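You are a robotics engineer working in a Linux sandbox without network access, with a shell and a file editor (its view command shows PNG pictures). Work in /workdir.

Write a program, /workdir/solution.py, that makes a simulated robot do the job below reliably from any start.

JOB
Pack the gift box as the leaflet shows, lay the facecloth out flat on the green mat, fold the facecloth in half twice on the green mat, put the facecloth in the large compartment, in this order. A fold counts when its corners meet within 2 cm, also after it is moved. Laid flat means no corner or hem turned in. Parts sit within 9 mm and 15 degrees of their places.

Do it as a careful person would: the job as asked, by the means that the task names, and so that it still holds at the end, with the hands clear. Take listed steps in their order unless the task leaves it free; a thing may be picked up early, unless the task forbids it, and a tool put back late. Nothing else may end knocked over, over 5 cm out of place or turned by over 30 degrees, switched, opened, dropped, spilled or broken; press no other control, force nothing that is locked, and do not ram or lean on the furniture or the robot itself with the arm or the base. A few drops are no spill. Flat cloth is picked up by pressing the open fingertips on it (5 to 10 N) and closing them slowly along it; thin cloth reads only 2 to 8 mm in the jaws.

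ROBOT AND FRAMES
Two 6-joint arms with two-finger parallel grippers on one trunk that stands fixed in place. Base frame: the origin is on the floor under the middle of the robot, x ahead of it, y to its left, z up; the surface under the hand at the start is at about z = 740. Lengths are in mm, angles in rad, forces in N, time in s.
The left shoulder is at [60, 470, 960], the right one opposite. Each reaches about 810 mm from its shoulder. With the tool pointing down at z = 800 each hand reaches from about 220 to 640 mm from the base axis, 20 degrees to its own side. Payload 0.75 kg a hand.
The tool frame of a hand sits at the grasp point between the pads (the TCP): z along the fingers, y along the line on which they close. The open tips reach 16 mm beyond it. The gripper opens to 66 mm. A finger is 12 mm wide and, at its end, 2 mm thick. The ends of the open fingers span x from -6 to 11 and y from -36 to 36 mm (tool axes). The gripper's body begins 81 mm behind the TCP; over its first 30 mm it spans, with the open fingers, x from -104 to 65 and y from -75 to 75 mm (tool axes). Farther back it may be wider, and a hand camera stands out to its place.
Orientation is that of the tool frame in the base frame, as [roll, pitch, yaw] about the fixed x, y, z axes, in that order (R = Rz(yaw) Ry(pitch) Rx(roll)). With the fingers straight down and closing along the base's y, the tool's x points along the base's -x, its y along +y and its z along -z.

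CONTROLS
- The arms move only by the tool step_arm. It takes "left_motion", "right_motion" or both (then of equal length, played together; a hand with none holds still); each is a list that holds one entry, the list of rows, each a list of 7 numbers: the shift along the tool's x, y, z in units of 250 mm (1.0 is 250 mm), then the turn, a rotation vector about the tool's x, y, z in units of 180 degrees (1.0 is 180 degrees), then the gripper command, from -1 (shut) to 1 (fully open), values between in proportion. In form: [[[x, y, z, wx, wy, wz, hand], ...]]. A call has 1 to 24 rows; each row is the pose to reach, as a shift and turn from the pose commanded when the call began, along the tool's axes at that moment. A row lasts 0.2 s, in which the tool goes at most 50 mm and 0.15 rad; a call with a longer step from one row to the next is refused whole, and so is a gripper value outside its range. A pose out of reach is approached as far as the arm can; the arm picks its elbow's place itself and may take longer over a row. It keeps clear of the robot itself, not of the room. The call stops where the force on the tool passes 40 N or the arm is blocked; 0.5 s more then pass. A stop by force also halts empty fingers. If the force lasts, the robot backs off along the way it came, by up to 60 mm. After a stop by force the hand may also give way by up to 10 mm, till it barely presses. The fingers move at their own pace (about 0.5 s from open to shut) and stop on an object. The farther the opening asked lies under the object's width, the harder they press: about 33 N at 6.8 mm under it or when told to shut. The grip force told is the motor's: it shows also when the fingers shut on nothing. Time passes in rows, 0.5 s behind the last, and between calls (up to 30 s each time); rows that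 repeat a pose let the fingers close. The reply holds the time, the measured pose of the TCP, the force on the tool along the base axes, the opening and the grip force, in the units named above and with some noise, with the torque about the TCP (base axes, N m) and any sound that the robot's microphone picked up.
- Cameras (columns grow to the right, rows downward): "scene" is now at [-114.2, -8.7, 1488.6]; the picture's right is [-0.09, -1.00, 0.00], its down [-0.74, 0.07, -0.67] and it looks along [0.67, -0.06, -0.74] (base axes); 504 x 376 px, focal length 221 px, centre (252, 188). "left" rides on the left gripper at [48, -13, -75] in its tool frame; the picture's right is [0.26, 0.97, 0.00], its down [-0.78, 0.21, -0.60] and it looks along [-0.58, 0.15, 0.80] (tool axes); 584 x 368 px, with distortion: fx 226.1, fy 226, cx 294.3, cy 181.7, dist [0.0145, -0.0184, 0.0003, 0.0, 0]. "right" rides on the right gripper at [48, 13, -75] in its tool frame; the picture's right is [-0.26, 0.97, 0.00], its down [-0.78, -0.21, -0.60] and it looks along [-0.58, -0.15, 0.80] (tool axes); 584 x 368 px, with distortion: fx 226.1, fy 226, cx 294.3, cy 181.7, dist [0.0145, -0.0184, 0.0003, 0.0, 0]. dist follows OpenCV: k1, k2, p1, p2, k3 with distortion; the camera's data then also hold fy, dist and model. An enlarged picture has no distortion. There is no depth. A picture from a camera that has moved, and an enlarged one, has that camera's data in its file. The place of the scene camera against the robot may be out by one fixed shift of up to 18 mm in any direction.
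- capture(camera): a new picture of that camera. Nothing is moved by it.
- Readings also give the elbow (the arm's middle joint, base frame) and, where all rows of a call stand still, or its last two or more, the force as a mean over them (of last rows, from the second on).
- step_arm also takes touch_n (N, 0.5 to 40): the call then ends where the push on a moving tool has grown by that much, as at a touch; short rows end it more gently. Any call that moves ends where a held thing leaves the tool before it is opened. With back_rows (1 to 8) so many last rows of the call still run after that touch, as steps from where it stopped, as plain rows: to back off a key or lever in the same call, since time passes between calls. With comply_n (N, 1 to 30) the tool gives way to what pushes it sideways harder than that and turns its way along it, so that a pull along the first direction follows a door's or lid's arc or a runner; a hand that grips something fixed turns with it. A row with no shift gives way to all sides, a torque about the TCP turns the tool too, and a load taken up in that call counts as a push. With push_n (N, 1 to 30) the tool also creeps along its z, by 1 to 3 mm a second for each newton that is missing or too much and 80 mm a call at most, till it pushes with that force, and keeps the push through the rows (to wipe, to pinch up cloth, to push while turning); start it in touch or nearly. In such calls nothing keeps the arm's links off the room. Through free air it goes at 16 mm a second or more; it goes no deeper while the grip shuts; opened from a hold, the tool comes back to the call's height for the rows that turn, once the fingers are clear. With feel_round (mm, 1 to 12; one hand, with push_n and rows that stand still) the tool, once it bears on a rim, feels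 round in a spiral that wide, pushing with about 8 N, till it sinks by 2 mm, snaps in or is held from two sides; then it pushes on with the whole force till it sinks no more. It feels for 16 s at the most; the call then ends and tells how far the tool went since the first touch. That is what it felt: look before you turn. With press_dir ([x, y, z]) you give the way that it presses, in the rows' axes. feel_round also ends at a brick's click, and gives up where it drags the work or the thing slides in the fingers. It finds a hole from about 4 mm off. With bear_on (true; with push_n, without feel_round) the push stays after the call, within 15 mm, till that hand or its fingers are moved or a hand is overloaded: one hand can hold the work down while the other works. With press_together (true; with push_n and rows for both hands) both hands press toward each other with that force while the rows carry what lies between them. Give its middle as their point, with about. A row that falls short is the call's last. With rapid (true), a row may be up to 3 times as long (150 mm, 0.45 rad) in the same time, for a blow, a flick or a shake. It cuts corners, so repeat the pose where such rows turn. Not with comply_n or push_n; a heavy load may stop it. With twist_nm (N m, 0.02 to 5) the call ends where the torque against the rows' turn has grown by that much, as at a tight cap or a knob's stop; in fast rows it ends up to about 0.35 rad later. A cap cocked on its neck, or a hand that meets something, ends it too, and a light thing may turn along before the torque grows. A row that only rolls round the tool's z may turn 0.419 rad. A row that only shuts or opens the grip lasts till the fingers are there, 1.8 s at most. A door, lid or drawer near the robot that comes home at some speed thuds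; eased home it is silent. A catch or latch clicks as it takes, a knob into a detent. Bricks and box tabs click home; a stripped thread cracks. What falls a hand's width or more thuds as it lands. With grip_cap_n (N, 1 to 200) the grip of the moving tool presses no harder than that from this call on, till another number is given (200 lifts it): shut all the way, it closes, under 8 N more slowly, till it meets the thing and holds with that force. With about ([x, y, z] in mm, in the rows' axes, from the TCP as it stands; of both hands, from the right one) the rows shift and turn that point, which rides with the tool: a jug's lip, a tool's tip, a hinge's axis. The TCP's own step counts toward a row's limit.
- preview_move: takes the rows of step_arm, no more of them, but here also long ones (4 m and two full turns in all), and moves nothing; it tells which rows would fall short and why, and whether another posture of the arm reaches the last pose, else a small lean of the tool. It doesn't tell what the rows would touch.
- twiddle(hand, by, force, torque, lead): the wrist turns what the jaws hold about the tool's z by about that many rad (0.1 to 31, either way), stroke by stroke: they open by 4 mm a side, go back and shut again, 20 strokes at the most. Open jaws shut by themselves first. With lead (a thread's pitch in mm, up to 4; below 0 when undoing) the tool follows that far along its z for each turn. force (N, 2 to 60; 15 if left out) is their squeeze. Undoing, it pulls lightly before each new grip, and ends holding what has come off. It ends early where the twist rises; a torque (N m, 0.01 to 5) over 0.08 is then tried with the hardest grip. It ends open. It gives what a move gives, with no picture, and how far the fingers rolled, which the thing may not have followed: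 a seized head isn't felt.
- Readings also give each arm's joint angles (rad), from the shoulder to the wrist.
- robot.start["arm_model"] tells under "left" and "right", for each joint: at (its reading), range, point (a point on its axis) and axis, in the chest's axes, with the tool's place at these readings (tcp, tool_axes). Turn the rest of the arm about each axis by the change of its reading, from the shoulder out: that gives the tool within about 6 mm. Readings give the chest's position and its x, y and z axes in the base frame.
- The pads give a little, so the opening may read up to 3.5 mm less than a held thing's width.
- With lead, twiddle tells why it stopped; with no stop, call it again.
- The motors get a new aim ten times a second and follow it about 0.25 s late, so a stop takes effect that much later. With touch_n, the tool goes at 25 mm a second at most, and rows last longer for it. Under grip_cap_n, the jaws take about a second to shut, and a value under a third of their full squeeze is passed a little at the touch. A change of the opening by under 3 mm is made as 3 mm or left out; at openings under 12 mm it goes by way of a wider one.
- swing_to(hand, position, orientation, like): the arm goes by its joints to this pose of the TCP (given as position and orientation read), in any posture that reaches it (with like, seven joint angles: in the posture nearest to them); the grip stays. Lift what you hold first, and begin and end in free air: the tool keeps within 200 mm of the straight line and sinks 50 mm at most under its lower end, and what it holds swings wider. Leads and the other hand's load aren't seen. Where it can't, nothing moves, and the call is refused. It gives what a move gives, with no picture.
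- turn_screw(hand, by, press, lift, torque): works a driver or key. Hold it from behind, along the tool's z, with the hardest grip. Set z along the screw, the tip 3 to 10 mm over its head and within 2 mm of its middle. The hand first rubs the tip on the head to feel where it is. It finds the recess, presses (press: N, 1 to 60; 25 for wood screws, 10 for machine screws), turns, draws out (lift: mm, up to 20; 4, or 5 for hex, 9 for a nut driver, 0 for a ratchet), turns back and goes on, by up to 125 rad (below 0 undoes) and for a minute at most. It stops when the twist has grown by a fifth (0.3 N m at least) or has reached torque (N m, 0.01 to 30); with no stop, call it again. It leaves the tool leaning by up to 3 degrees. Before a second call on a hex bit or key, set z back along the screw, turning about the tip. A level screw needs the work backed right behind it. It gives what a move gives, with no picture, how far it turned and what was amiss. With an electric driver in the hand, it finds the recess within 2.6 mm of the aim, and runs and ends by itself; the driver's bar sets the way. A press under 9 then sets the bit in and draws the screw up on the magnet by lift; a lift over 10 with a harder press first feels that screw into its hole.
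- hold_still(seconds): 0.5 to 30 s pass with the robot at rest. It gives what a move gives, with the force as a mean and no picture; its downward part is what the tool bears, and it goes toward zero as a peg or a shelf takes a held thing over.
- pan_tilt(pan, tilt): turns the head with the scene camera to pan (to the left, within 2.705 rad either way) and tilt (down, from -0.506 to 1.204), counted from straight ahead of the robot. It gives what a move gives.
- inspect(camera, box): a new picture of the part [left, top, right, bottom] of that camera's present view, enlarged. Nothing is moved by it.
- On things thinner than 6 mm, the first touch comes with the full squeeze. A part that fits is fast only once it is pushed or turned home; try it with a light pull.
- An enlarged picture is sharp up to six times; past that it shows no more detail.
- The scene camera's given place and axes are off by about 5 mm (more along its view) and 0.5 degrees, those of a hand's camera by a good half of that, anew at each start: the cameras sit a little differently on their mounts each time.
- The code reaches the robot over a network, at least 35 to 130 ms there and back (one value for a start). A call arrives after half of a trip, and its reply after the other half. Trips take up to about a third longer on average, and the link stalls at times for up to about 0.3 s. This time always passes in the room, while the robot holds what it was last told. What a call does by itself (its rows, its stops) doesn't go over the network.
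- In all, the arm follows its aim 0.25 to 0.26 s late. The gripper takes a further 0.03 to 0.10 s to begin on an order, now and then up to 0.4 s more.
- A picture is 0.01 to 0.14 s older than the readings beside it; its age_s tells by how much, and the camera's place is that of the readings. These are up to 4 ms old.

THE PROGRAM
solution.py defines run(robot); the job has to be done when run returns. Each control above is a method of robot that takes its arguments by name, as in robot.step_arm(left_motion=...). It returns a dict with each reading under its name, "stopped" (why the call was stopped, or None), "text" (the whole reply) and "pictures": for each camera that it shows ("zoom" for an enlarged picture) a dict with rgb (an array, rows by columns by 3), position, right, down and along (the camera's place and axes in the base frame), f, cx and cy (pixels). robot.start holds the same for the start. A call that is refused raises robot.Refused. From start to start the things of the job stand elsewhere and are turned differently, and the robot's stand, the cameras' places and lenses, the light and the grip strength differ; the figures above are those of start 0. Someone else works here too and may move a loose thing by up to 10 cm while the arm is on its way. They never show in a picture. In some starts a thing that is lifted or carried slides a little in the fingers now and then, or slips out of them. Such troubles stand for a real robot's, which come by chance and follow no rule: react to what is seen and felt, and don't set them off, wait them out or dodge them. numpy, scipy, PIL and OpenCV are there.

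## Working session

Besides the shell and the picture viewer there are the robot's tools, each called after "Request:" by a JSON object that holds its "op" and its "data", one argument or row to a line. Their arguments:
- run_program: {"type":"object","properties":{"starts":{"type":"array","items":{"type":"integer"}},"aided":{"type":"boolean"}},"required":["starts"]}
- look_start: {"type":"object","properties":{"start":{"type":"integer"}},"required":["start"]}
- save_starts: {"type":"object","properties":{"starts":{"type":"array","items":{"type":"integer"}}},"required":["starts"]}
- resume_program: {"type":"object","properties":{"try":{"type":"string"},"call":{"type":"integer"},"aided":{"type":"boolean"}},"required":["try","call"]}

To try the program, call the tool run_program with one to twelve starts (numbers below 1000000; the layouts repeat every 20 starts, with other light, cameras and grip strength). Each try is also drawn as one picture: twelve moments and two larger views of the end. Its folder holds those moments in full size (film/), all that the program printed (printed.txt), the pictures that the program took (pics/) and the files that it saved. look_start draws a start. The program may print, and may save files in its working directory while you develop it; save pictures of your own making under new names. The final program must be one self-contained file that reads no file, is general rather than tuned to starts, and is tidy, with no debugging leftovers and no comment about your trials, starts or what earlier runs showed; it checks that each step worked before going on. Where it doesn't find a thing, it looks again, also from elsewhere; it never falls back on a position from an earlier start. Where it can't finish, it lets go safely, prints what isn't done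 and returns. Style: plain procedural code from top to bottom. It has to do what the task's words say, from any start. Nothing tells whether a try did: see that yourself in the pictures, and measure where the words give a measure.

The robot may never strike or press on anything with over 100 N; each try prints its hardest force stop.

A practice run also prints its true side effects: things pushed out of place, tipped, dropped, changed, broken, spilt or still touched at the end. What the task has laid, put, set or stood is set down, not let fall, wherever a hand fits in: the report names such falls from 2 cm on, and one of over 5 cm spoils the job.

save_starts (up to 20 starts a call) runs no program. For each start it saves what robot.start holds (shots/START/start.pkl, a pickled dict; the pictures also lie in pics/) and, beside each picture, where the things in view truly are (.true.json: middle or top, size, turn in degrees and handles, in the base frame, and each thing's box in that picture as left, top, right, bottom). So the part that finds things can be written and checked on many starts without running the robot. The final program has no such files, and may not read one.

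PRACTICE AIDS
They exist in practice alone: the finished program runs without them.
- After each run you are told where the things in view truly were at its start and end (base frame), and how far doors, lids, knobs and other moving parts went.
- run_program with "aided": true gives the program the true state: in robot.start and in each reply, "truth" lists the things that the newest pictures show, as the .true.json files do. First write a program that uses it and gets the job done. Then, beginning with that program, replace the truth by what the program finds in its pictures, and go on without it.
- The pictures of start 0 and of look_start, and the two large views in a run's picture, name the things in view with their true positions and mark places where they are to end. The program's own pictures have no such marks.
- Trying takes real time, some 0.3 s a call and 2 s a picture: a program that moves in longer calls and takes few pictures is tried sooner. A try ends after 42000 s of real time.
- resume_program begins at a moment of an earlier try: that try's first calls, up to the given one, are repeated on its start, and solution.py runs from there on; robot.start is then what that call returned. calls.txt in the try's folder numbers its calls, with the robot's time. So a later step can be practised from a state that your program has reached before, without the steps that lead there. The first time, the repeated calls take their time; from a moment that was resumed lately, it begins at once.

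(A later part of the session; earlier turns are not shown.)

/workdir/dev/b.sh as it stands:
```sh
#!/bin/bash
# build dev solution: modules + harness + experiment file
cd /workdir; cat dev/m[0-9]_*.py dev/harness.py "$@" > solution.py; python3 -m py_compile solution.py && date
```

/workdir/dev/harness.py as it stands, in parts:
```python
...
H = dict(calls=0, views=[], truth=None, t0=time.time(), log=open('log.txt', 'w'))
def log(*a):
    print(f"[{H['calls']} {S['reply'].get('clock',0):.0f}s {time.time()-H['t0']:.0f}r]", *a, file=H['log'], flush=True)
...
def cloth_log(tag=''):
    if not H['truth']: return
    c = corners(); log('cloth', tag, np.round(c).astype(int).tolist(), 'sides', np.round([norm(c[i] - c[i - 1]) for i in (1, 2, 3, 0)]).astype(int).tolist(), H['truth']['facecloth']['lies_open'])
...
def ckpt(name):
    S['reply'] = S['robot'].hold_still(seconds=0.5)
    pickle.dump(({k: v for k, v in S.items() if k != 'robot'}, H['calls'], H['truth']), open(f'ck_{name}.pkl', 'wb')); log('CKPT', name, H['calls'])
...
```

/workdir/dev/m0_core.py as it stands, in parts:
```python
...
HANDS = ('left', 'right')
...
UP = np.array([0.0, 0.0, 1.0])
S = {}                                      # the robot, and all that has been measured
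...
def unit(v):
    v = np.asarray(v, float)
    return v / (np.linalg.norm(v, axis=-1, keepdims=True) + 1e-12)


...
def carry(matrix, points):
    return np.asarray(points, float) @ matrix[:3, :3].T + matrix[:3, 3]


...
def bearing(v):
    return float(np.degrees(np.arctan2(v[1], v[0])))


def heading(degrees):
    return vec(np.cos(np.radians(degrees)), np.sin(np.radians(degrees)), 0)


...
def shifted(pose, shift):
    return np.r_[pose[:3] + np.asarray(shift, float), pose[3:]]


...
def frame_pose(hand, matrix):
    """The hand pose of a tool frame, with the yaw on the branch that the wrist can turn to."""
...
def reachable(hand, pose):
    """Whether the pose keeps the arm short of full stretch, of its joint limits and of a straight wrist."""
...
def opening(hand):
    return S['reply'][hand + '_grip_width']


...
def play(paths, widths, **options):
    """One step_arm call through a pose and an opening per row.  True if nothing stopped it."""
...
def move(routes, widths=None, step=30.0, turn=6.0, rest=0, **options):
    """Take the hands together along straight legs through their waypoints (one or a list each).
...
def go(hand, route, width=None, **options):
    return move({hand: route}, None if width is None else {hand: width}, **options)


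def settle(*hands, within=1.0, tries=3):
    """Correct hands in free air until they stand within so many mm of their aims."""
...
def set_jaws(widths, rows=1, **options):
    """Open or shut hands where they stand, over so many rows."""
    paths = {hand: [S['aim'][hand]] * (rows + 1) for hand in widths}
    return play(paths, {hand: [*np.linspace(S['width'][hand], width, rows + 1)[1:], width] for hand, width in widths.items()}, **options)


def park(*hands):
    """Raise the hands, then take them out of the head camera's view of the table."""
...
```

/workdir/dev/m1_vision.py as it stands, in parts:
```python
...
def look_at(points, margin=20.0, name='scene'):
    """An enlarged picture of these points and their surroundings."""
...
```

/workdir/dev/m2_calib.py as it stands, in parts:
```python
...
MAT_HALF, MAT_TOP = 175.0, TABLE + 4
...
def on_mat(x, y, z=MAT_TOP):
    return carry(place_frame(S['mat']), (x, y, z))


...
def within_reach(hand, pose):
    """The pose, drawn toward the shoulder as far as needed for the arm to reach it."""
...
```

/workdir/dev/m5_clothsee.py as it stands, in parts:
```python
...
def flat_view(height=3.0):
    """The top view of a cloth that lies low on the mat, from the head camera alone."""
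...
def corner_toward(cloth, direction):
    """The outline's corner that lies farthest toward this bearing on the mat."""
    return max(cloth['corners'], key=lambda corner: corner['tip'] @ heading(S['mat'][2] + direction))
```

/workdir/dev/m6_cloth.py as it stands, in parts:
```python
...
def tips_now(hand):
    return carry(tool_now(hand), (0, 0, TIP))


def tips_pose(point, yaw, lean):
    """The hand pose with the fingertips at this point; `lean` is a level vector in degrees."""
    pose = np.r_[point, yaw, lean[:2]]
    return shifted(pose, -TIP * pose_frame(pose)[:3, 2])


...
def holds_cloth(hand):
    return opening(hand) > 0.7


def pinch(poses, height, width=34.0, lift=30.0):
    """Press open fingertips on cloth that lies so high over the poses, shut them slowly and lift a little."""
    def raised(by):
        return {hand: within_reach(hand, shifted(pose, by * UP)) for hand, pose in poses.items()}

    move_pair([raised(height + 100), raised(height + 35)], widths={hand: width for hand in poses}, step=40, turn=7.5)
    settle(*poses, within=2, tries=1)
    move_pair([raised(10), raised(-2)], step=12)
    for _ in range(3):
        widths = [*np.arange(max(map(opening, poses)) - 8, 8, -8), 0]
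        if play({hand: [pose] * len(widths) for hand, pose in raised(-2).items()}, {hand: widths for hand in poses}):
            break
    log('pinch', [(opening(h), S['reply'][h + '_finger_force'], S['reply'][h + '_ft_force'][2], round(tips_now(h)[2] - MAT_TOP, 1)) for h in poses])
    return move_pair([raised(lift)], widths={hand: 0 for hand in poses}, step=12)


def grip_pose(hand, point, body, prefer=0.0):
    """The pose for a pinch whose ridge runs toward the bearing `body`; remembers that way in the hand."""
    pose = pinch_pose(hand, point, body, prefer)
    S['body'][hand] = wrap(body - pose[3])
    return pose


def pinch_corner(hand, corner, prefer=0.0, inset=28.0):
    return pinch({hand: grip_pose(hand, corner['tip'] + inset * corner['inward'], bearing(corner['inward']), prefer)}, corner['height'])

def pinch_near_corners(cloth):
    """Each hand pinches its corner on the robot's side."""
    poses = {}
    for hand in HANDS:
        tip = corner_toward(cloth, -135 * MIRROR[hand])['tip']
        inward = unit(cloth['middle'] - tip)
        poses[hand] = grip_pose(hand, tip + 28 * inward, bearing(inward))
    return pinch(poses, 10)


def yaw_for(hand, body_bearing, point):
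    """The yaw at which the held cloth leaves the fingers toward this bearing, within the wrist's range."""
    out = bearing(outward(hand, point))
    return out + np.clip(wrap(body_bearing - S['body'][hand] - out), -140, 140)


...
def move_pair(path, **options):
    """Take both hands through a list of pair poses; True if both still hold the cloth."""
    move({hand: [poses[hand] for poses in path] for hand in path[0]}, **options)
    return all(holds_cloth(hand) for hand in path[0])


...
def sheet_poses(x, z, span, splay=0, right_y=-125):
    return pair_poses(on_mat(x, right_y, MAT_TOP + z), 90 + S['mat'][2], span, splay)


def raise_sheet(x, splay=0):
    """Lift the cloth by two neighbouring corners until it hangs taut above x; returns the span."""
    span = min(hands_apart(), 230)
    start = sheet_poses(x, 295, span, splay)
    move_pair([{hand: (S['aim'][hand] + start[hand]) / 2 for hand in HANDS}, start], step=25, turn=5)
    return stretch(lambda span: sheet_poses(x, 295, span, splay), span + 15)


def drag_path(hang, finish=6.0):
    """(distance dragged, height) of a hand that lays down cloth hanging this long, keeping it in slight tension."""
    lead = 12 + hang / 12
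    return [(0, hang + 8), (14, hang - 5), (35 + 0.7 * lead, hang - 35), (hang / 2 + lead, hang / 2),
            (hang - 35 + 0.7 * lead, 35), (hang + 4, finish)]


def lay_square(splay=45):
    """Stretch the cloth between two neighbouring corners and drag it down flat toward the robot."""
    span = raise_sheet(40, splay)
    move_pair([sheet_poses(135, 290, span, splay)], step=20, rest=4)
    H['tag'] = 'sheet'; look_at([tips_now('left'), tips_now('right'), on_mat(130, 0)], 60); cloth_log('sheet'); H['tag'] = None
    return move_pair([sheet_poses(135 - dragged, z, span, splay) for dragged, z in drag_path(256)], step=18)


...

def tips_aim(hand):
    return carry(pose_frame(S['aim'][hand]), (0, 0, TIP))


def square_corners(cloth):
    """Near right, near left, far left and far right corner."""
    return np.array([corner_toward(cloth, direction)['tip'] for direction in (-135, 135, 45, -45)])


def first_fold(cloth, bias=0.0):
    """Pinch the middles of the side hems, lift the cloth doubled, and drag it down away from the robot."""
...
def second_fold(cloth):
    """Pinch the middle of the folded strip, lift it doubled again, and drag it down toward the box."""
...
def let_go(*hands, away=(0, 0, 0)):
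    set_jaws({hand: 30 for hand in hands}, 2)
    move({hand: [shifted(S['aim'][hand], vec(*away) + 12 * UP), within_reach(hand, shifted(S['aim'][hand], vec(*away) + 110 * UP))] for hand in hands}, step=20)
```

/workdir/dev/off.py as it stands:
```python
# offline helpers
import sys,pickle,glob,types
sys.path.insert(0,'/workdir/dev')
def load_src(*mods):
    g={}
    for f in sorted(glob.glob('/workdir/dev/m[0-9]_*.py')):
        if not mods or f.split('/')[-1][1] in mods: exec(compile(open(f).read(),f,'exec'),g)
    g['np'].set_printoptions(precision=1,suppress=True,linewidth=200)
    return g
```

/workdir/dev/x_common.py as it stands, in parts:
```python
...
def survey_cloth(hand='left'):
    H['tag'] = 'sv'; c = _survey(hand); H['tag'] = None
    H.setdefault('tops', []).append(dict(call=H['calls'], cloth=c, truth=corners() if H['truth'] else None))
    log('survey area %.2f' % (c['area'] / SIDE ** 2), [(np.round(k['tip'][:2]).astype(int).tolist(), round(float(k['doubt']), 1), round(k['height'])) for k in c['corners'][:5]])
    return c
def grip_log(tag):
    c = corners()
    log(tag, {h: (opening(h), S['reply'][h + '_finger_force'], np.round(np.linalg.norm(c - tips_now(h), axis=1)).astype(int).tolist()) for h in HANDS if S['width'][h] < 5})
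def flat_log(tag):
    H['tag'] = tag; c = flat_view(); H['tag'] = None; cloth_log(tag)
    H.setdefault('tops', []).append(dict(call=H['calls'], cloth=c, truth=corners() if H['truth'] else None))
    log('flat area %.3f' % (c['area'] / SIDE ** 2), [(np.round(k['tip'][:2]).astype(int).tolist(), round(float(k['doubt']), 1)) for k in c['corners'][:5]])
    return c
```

```bash
cd /workdir; sed -i "s/^hs=\[max/if not rows: rows=[[Image.new('RGB',(50,20))]]\nhs=[max/" dev/sheet.py
python3 - <<'E'
p='/workdir/dev/m6_cloth.py'; s=open(p).read()
a=s.index("def pinch(poses"); b=s.index("def grip_pose")
s=s[:a]+'''def pinch(poses, height, width=34.0, lift=30.0):
    """Press open fingertips on cloth that lies so high over the poses, shut them slowly and lift a little."""
    def raised(by):
        return {hand: within_reach(hand, shifted(pose, by * UP)) for hand, pose in poses.items()}

    move_pair([raised(height + 100), raised(height + 35)], widths={hand: width for hand in poses}, step=40, turn=7.5)
    settle(*poses, within=2, tries=1)
    for depth in (3, 6, 9):
        move_pair([raised(height + 5), raised(-depth)], step=12)
        for _ in range(3):
            widths = [*np.arange(max(map(opening, poses)) - 7, 7, -7), 0]
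            if play({hand: [pose] * len(widths) for hand, pose in raised(-depth).items()}, {hand: widths for hand in poses}):
                break
        log('pinch', depth, [(opening(h), S['reply'][h + '_finger_force'], S['reply'][h + '_ft_force'][2], round(float(tips_now(h)[2] - MAT_TOP), 1)) for h in poses])
        move_pair([raised(lift)], widths={hand: 0 for hand in poses}, step=12)
        poses = {hand: pose for hand, pose in poses.items() if not holds_cloth(hand)}
        if not poses:
            return True
        width = min(width + 8, 66)
        set_jaws({hand: width for hand in poses})
    return False


'''+s[b:]
open(p,'w').write(s)
E
cat > dev/x7.py <<'E'
def lay_var(splay, hang, sweep):
    span = raise_sheet(40, splay)
    move_pair([sheet_poses(135, 290, span, splay)], step=20, rest=4)
    H['tag'] = 'sheet'; look_at([tips_now('left'), tips_now('right'), on_mat(130, 0)], 60); cloth_log('sheet'); H['tag'] = None
    path = drag_path(hang)
    if sweep: path = path[:-1] + [(hang + 12, 22), (hang - 6, 5)]
    move_pair([sheet_poses(135 - dragged, z, span, splay) for dragged, z in path], step=18)
    H['tag'] = 'down'; flat_view(); H['tag'] = None
    move({hand: shifted(S['aim'][hand], (MAT_TOP - 1 - tips_aim(hand)[2]) * UP) for hand in HANDS}, step=8)
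    move({hand: shifted(S['aim'][hand], (-12 if sweep else -5, 0, 0)) for hand in HANDS}, {h: 44 for h in HANDS}, step=2.5)
    log('released', [(opening(h), S['reply'][h + '_ft_force'][2], round(float(tips_now(h)[2] - MAT_TOP), 1)) for h in HANDS])
    move({hand: [shifted(S['aim'][hand], 25 * UP), within_reach(hand, shifted(S['aim'][hand], 120 * UP))] for hand in HANDS}, step=20)
def experiment(resumed):
    park(*HANDS)
    cloth = flat_log('before')
    for var in 'BHBH':
        right, left = (corner_toward(cloth, d)['tip'] for d in (-135, 135)); along = unit(left - right); inward = np.cross(along, UP)
        if var == 'B':
            poses = {'right': grip_pose('right', right + 24 * (along + inward), bearing(along + inward)), 'left': grip_pose('left', left + 24 * (inward - along), bearing(inward - along))}
        else:
            poses = {'right': grip_pose('right', right + 18 * along + 28 * inward, bearing(along)), 'left': grip_pose('left', left + 28 * inward - 18 * along, bearing(-along))}
        ok = pinch(poses, 10, 42); grip_log('near ' + var)
        if not ok: return
        lay_var(45 if var == 'B' else 0, 250, var == 'H'); park(*HANDS); cloth = flat_log('fine'); ckpt('fine%d' % H['calls'])
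E
dev/b.sh dev/x_common.py dev/x7.py
```

```text
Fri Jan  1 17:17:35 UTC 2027
```

Request:
{"op": "resume_program", "data": {
  "try": "012_start17",
  "call": 121,
  "aided": true
}}

```text
start 17: the program ran to its end; ended at 320 s after 63 calls; force stops 0; side effects: face towel is still touched; picture: runs/016_start17/film.png
truly, at the start (base frame, mm): gift box middle [501.0, -175.0, 760.0], turned -90.0 degrees; squid can middle [601.0, -353.0, 790.0], turned -120.0 degrees; meat loaf can middle [413.0, -326.0, 790.0], turned -175.0 degrees; bean can middle [501.0, -353.0, 790.0], turned -40.0 degrees; soap pack middle [544.0, -443.0, 790.0], turned -87.0 degrees; candle pack middle [401.0, -529.0, 795.0], turned 180.0 degrees; coffee pack middle [630.0, -443.0, 791.0], turned -88.0 degrees; biscuit pack middle [399.0, -448.0, 796.0], turned 136.0 degrees; facecloth middle [462.0, 153.0, 766.0], its own corners [[450.0, 223.0, 762.0], [496.0, 162.0, 746.0], [515.0, 209.0, 756.0], [335.0, 94.0, 753.0]], 23% lying open; green mat top [506.0, 135.0, 744.0], turned -90.0 degrees; large compartment top [434.0, -175.0, 743.0], turned -90.0 degrees; gift goods board middle [501.0, -395.0, 743.0], turned -90.0 degrees; green mat middle [506.0, 135.0, 742.0], turned -90.0 degrees
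truly, at the end (base frame, mm): gift box middle [501.0, -175.0, 760.0], turned -90.0 degrees; squid can middle [601.0, -353.0, 790.0], turned -120.0 degrees; meat loaf can middle [413.0, -326.0, 790.0], turned -175.0 degrees; bean can middle [501.0, -353.0, 790.0], turned -40.0 degrees; soap pack middle [544.0, -443.0, 790.0], turned -87.0 degrees; candle pack middle [401.0, -529.0, 795.0], turned 180.0 degrees; coffee pack middle [630.0, -443.0, 791.0], turned -88.0 degrees; facecloth middle [486.0, 141.0, 753.0], its own corners [[625.0, 3.0, 752.0], [345.0, 12.0, 747.0], [343.0, 257.0, 791.0], [611.0, 289.0, 747.0]], 88% lying open; green mat top [506.0, 135.0, 744.0], turned -90.0 degrees; large compartment top [434.0, -175.0, 743.0], turned -90.0 degrees; green mat middle [506.0, 135.0, 742.0], turned -90.0 degrees; gift leaflet middle [819.0, -62.0, 873.0], turned -92.0 degrees; gift goods board middle [501.0, -395.0, 743.0], turned -90.0 degrees
```

```bash
cd /workdir; python3 dev/sheet.py 016 'sheet|down|fine' 320 6; cut -c1-190 runs/016*/log.txt | grep -v 'flat area'
```

```text
(1920, 238)
[121 196s 1r] resumed /workdir/runs/012_start17/ck_square.pkl
[123 199s 3r] cloth before [[551, 24, 749], [362, -13, 747], [374, 265, 757], [642, 232, 747]] sides [192, 278, 270, 227] 0.78
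[127 213s 43r] pinch 3 [(0.0, 19.5, 6.2, 3.9), (6.8, 7.4, 12.9, 3.8)]
[131 223s 85r] pinch 6 [(6.6, 6.4, 5.6, 3.6)]
[132 224s 91r] near B {'left': (5.9, 4.9, [263, 244, 36, 243]), 'right': (5.7, 4.9, [168, 29, 251, 342])}
[134 229s 112r] stretch 245 234.09349285154002
[136 232s 120r] cloth sheet [[654, -18, 815], [632, 16, 1006], [607, 266, 1030], [650, 265, 815]] sides [195, 252, 219, 283] 0.14
[140 239s 153r] released [(43.8, 1.1, 4.7), (43.6, -0.6, 4.6)]
[144 247s 162r] cloth fine [[579, 18, 751], [353, 5, 747], [362, 267, 769], [619, 268, 747]] sides [225, 263, 258, 253] 0.8
[145 249s 163r] CKPT fine144 145
[149 256s 182r] STOP step_arm stopped in row 2 (left hand): the held thing left the tool; the commanded pose is now the measured one
[150 264s 211r] pinch 3 [(5.5, 3.1, 0.7, 10.4), (6.8, 8.4, 9.8, 4.2)]
[151 266s 217r] near H {'left': (2.2, 24.8, [287, 248, 26, 214]), 'right': (5.5, 3.1, [197, 26, 245, 344])}
[157 274s 244r] stretch 279.42573697382596 269.1461405791756
[159 276s 251r] cloth sheet [[649, 7, 796], [646, 7, 1008], [628, 281, 1000], [645, 291, 803]] sides [212, 275, 198, 284] 0.11
[164 286s 284r] released [(43.1, 2.5, 5.0), (43.6, 0.8, 4.5)]
[168 294s 292r] cloth fine [[625, 3, 752], [355, 2, 747], [359, 273, 747], [626, 288, 747]] sides [270, 271, 267, 285] 0.93
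[169 295s 293r] CKPT fine168 169
[173 302s 310r] STOP step_arm stopped in row 3 (left hand): the held thing left the tool; the commanded pose is now the measured one
[174 305s 315r] pinch 3 [(0.0, 16.9, 0.2, 6.0), (4.4, 25.2, 7.7, 6.1)]
[178 311s 333r] pinch 6 [(0.0, 18.5, 1.0, 11.4)]
[182 317s 355r] pinch 9 [(0.0, 18.9, 1.9, 7.5)]
[184 320s 365r] near B {'left': (4.4, 25.1, [316, 218, 66, 227])}
[184 320s 365r] end
```

View /workdir/v/a.png

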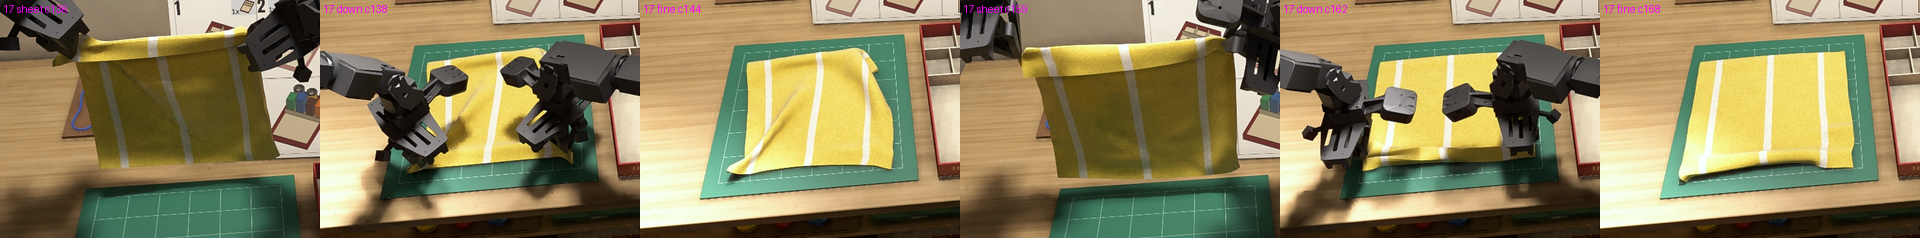

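```bash
cd /workdir; rm -f v/a.png; cat > dev/t14.py <<'E'
from off import *
from PIL import Image
ims=[]
for d,tag,k in (('016_start17','sheet',1),('016_start17','fine',1),('013_start17','fine',0),('014_start11','fine',0)):
    D=pickle.load(open(f'/workdir/runs/{d}/data.pkl','rb'))
    v=[v for v in D['views'] if v['tag']==tag][k]['view']; i=Image.fromarray(v['rgb']); print(i.size)
    w,h=i.size; i=i.crop((int(w*.12),int(h*.12),int(w*.88),int(h*.85))); ims.append(i.resize((800,int(800*i.height/i.width)),Image.LANCZOS))
W=Image.new('RGB',(1600,1100))
for k,i in enumerate(ims): W.paste(i,(k%2*800,k//2*550))
W.save('/workdir/v/a.png')
E
cd dev; python3 t14.py
```

```text
(504, 376)
(504, 376)
(504, 376)
(504, 376)
```

View /workdir/v/a.png

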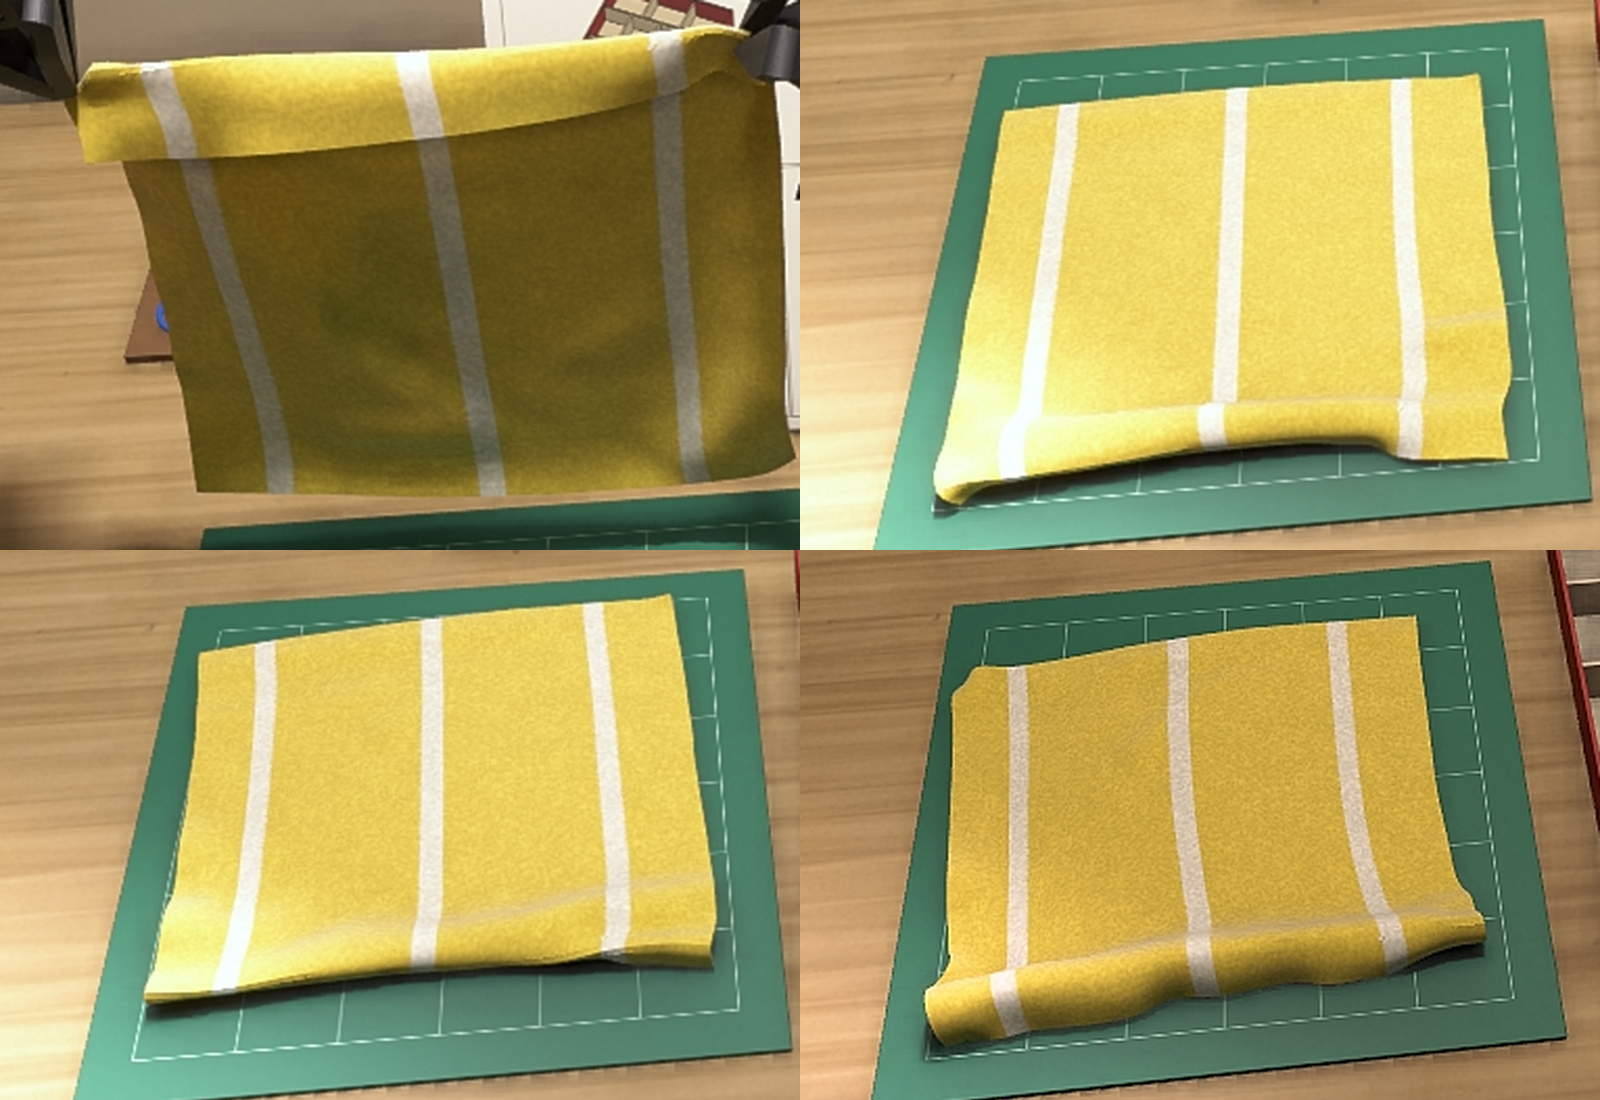

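```bash
cd /workdir
python3 - <<'E'
p='/workdir/dev/m6_cloth.py'; s=open(p).read()
a=s.index("def pinch_near_corners"); b=s.index("def yaw_for")
s=s[:a]+'''def pinch_near_hem(cloth):
    """Each hand pinches its end of the hem that lies toward the robot."""
    right, left = (corner_toward(cloth, direction)['tip'] for direction in (-135, 135))
    along = unit(left - right)
    inward = 22 * np.cross(along, UP)
    return pinch({'right': grip_pose('right', right + inward + 18 * along, bearing(along)),
                  'left': grip_pose('left', left + inward - 18 * along, bearing(-along))}, 10, 40)


'''+s[b:]
a=s.index("def lay_square"); b=s.index("def tips_aim")
s=s[:a]+'''def lay_square():
    """Stretch the cloth between two neighbouring corners and drag it down flat toward the robot."""
    span = raise_sheet(0)
    move_pair([sheet_poses(90, 285, span)], step=20, rest=4)
    H['tag'] = 'sheet'; look_at([tips_now('left'), tips_now('right'), on_mat(130, 0)], 60); cloth_log('sheet'); H['tag'] = None
    return move_pair([sheet_poses(90 - dragged, z, span) for dragged, z in drag_path(252, 15)], step=18)


def slide(point, shift):
    """Press the left hand's open fingertips on the cloth and draw it along the mat."""
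    options = [(abs(lean), [tips_pose(spot + 6 * abs(np.sin(np.radians(lean))) * UP, yaw, lean * heading(yaw)) for spot in (point, point + shift)])
               for yaw in [bearing(shift)] for lean in range(-30, 46, 3)]
    start, end = min((option for option in options if all(reachable('left', pose) for pose in option[1])), key=lambda option: option[0])[1]
    go('left', [within_reach('left', shifted(start, 120 * UP)), shifted(start, 30 * UP)], 66, step=40, turn=7.5)
    go('left', [shifted(start, 10 * UP), shifted(start, -2 * UP)], step=12)
    log('pressed', S['reply']['left_ft_force'], tips_now('left')[2] - MAT_TOP)
    go('left', shifted(end, -2 * UP), step=10)
    log('slid', S['reply']['left_ft_force'], tips_now('left') - point - shift)
    go('left', [shifted(end, 25 * UP), within_reach('left', shifted(end, 110 * UP))], step=20)


'''+s[b:]
open(p,'w').write(s)
E
cat > dev/x6.py <<'E'
def experiment(resumed):
    park(*HANDS)
    cloth = flat_log('before')
    for n in range(2):
        ok = pinch_near_hem(cloth); grip_log('near')
        if not ok: return
        log('lay', lay_square(), tips_now('right'), tips_now('left')); let_go(*HANDS); park(*HANDS); cloth = flat_log('laid')
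        far = square_corners(cloth)[2:].mean(axis=0)
        slide(far - 18 * heading(S['mat'][2]), on_mat(142, 0) - far); park('left'); cloth = flat_log('fine')
        if H['truth']['facecloth']['lies_open'] > 0.96: break
    ckpt('fine')
    log('fold', first_fold(cloth), tips_now('right'), tips_now('left')); let_go(*HANDS); park(*HANDS); flat_log('fold1'); cloth = survey_cloth(); ckpt('fold1')
    log('fold2', second_fold(cloth), tips_now('left')); let_go('left'); park('left'); flat_log('fold2'); cloth = survey_cloth(); ckpt('fold2')
E
dev/b.sh dev/x_common.py dev/x6.py
```

```text
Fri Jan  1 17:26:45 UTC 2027
```

Request:
{"op": "resume_program", "data": {
  "try": "012_start17",
  "call": 121,
  "aided": true
}}

```text
start 17: the program ran to its end; ended at 334 s after 70 calls; force stops 0; side effects: none; picture: runs/017_start17/film.png
truly, at the start (base frame, mm): gift box middle [501.0, -175.0, 760.0], turned -90.0 degrees; squid can middle [601.0, -353.0, 790.0], turned -120.0 degrees; meat loaf can middle [413.0, -326.0, 790.0], turned -175.0 degrees; bean can middle [501.0, -353.0, 790.0], turned -40.0 degrees; soap pack middle [544.0, -443.0, 790.0], turned -87.0 degrees; candle pack middle [401.0, -529.0, 795.0], turned 180.0 degrees; coffee pack middle [630.0, -443.0, 791.0], turned -88.0 degrees; biscuit pack middle [399.0, -448.0, 796.0], turned 136.0 degrees; facecloth middle [462.0, 153.0, 766.0], its own corners [[450.0, 223.0, 762.0], [496.0, 162.0, 746.0], [515.0, 209.0, 756.0], [335.0, 94.0, 753.0]], 23% lying open; green mat top [506.0, 135.0, 744.0], turned -90.0 degrees; large compartment top [434.0, -175.0, 743.0], turned -90.0 degrees; gift goods board middle [501.0, -395.0, 743.0], turned -90.0 degrees; green mat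 middle [506.0, 135.0, 742.0], turned -90.0 degrees
truly, at the end (base frame, mm): gift box middle [501.0, -175.0, 760.0], turned -90.0 degrees; squid can middle [601.0, -353.0, 790.0], turned -120.0 degrees; meat loaf can middle [413.0, -326.0, 790.0], turned -175.0 degrees; bean can middle [501.0, -353.0, 790.0], turned -40.0 degrees; soap pack middle [544.0, -443.0, 790.0], turned -87.0 degrees; candle pack middle [401.0, -529.0, 795.0], turned 180.0 degrees; coffee pack middle [630.0, -443.0, 791.0], turned -88.0 degrees; biscuit pack middle [399.0, -448.0, 796.0], turned 136.0 degrees; facecloth middle [447.0, 94.0, 762.0], its own corners [[504.0, 50.0, 747.0], [382.0, 131.0, 758.0], [352.0, 136.0, 760.0], [489.0, 221.0, 748.0]], 33% lying open; green mat top [506.0, 135.0, 744.0], turned -90.0 degrees; large compartment top [434.0, -175.0, 743.0], turned -90.0 degrees; green mat middle [506.0, 135.0, 742.0], turned -90.0 degrees
```

```bash
cd /workdir; python3 dev/sheet.py 017 'sheet|laid|fine|fold.' 450 4; cut -c1-190 runs/017*/log.txt | grep -v 'flat area'
```

```text
(1800, 670)
[121 196s 1r] resumed /workdir/runs/012_start17/ck_square.pkl
[123 199s 3r] cloth before [[551, 24, 749], [362, -13, 747], [374, 265, 757], [642, 232, 747]] sides [192, 278, 270, 227] 0.78
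[127 208s 28r] pinch 3 [(4.2, 24.9, 3.5, 4.2), (4.4, 25.3, 9.6, 4.4)]
[128 210s 36r] near {'left': (4.4, 24.9, [270, 259, 24, 247]), 'right': (4.0, 25.5, [169, 23, 262, 348])}
[132 216s 65r] stretch 281 262.1887423918179
[134 218s 75r] cloth sheet [[600, -9, 800], [593, 11, 1010], [591, 286, 1014], [599, 274, 784]] sides [211, 275, 230, 283] 0.07
[135 224s 107r] lay True [337.4  14.  767.8] [338.4 276.3 760.6]
[139 232s 122r] cloth laid [[581, -8, 752], [331, 6, 747], [316, 280, 749], [584, 278, 747]] sides [250, 274, 268, 286] 0.91
[141 238s 128r] pressed [-9.7, 7.0, 7.7] 8.800347223513313
[142 240s 141r] slid [-12.2, 5.0, 6.2] [ -6.2 -11.3   8.7]
[145 246s 151r] cloth fine [[613, -16, 753], [331, 9, 747], [342, 275, 748], [626, 268, 747]] sides [283, 266, 284, 284] 0.97
[146 247s 152r] CKPT fine 146
[150 255s 173r] STOP step_arm stopped in row 2 (left hand): the held thing left the tool; the commanded pose is now the measured one
[151 262s 222r] pinch 3 [(4.0, 23.4, 1.8, 6.7), (7.7, 4.7, 6.4, 4.7)]
[154 269s 249r] cloth sheet [[389, -12, 808], [368, -13, 803], [349, 269, 790], [371, 269, 784]] sides [22, 283, 23, 283] 0.08
[155 273s 265r] fold True [495.4  18.9 770.3] [499.  208.2 762.8]
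[160 283s 279r] cloth fold1 [[417, -15, 747], [380, -14, 747], [374, 271, 752], [384, 270, 747]] sides [37, 285, 11, 287] 0.51
[168 290s 287r] survey area 0.54 [([378, -16], 2.2, 11), ([373, 268], 3.1, 8), ([519, 264], 4.1, 19), ([531, -11], 6.0, 20)]
[169 292s 287r] CKPT fold1 169
[172 298s 303r] STOP step_arm stopped in row 2 (left hand): the held thing left the tool; the commanded pose is now the measured one
[173 299s 309r] STOP step_arm stopped in row 2 (left hand): the held thing left the tool; the commanded pose is now the measured one
[174 307s 330r] pinch 3 [(7.9, 12.8, 7.0, 7.9)]
[177 311s 349r] cloth sheet [[505, 50, 747], [375, 124, 792], [359, 160, 796], [479, 231, 747]] sides [156, 40, 148, 182] 0.2
[179 316s 365r] fold2 True [436.2  15.3 760.2]
[183 325s 380r] cloth fold2 [[505, 50, 747], [383, 132, 758], [353, 137, 760], [490, 222, 748]] sides [147, 30, 162, 172] 0.33
[190 332s 388r] survey area 0.34 [([491, 224], 0.3, 6), ([360, 1], 2.2, 13), ([453, 5], 9.2, 23), ([350, 136], 9.8, 28), ([540, 112], 11.2, 30)]
[191 334s 389r] CKPT fold2 191
[191 334s 389r] end
```

View /workdir/v/a.png

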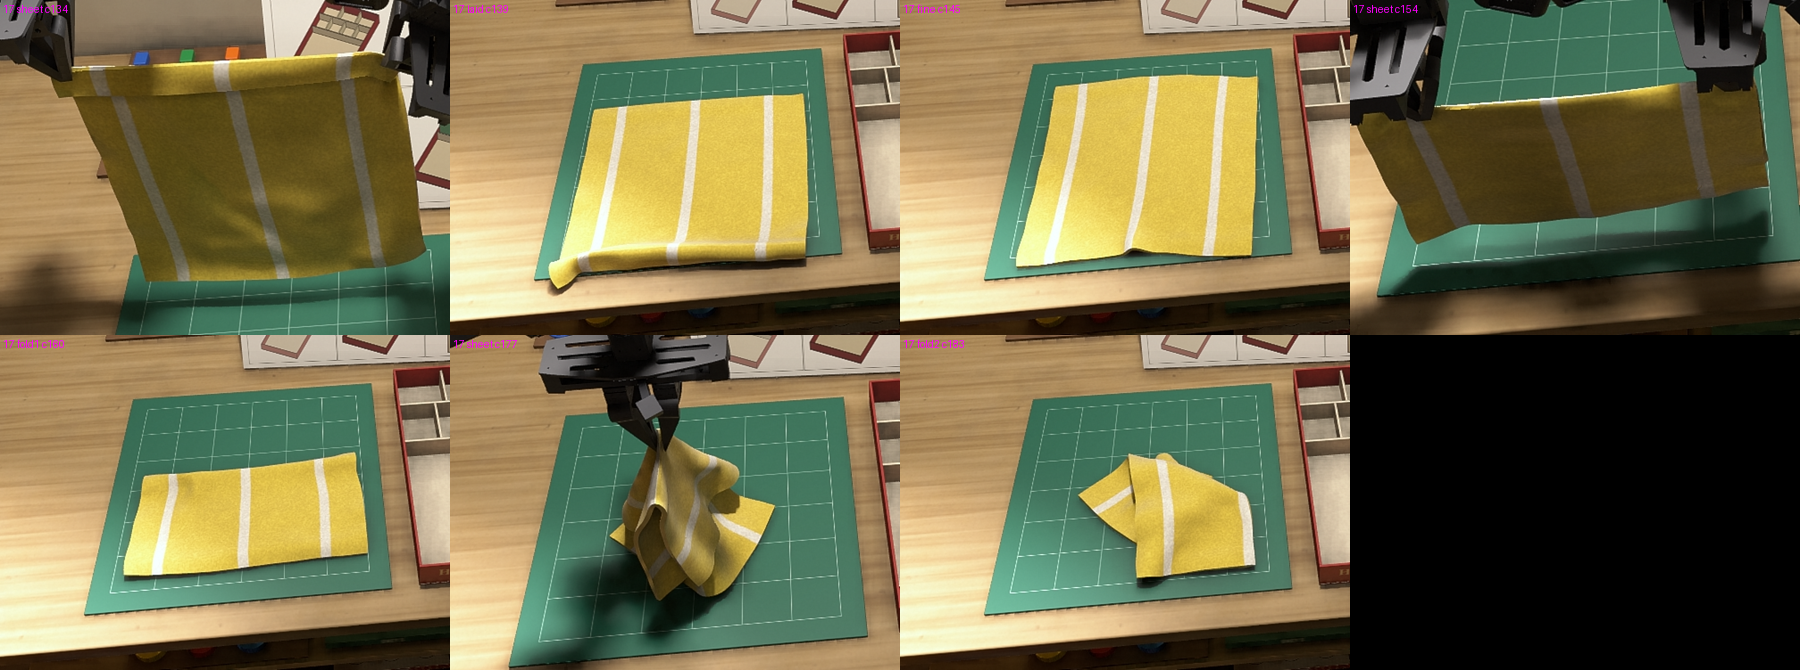

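```bash
cd /workdir
cat > dev/t15.py <<'E'
from off import *
g=load_src(); globals().update(g)
D=pickle.load(open('/workdir/runs/017_start17/data.pkl','rb')); S.update(D['S'])
for v in D['views']:
    if v['tag']=='sheet': print(v['call'],{h:(carry(t,(0,0,16)),frame_pose(h,t)[3:]) for h,t in v['tools'].items()})
for t in D['tops'][:4]: print(t['call'],[(k['tip'][:2],round(k['doubt'],1)) for k in t['cloth']['corners']])
E
cd dev; python3 t15.py; sed -n '147,156p' ../runs/017_start17/calls.txt | cut -c1-250
```

```text
134 {'left': (array([ 595.4,  272.9, 1030.3]), array([-90.5,  11.7,  -4.3])), 'right': (array([ 586.8,   15.6, 1033. ]), array([90.2, 35.4, 32.7]))}
154 {'left': (array([371. , 228.7, 917.3]), array([-87.1,   1. ,   0.6])), 'right': (array([364.2,  12.6, 931.7]), array([89.2,  1.7,  2.2]))}
177 {'left': (array([439.4, 139.5, 925.4]), array([ 0. ,  1. , -0.8])), 'right': (array([ 230.5, -605. , 1067.8]), array([0.3, 1.8, 1.2]))}
123 [(array([361.5, -15.8]), np.float64(0.9)), (array([653.7, 242. ]), np.float64(1.2)), (array([652. ,  37.6]), np.float64(3.5)), (array([377.2, 265.9]), np.float64(6.3))]
139 [(array([587.2, 280.3]), np.float64(0.5)), (array([587.5,  -8.4]), np.float64(0.9)), (array([325.6,   3.6]), np.float64(1.5)), (array([401.1, 283.1]), np.float64(2.0)), (array([347.5, 294.9]), np.float64(3.9)), (array([315. , 278.6]), np.float64(4.4))]
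145 [(array([629.5, 270.7]), np.float64(0.7)), (array([328.5,   7.2]), np.float64(0.8)), (array([619.4, -17. ]), np.float64(1.0)), (array([342.3, 209.2]), np.float64(5.7))]
160 [(array([531.1, 272.4]), np.float64(0.7)), (array([378.3, -14.7]), np.float64(0.8)), (array([545.8,  -8.8]), np.float64(1.4)), (array([379.3, 272.8]), np.float64(4.1))]
147 251.7 s step_arm
148 252.5 s step_arm
149 254.6 s step_arm
150 256.0 s step_arm
151 262.5 s step_arm
152 264.3 s step_arm
153 268.7 s step_arm
154 268.7 s inspect
155 273.1 s step_arm
156 274.3 s step_arm
```

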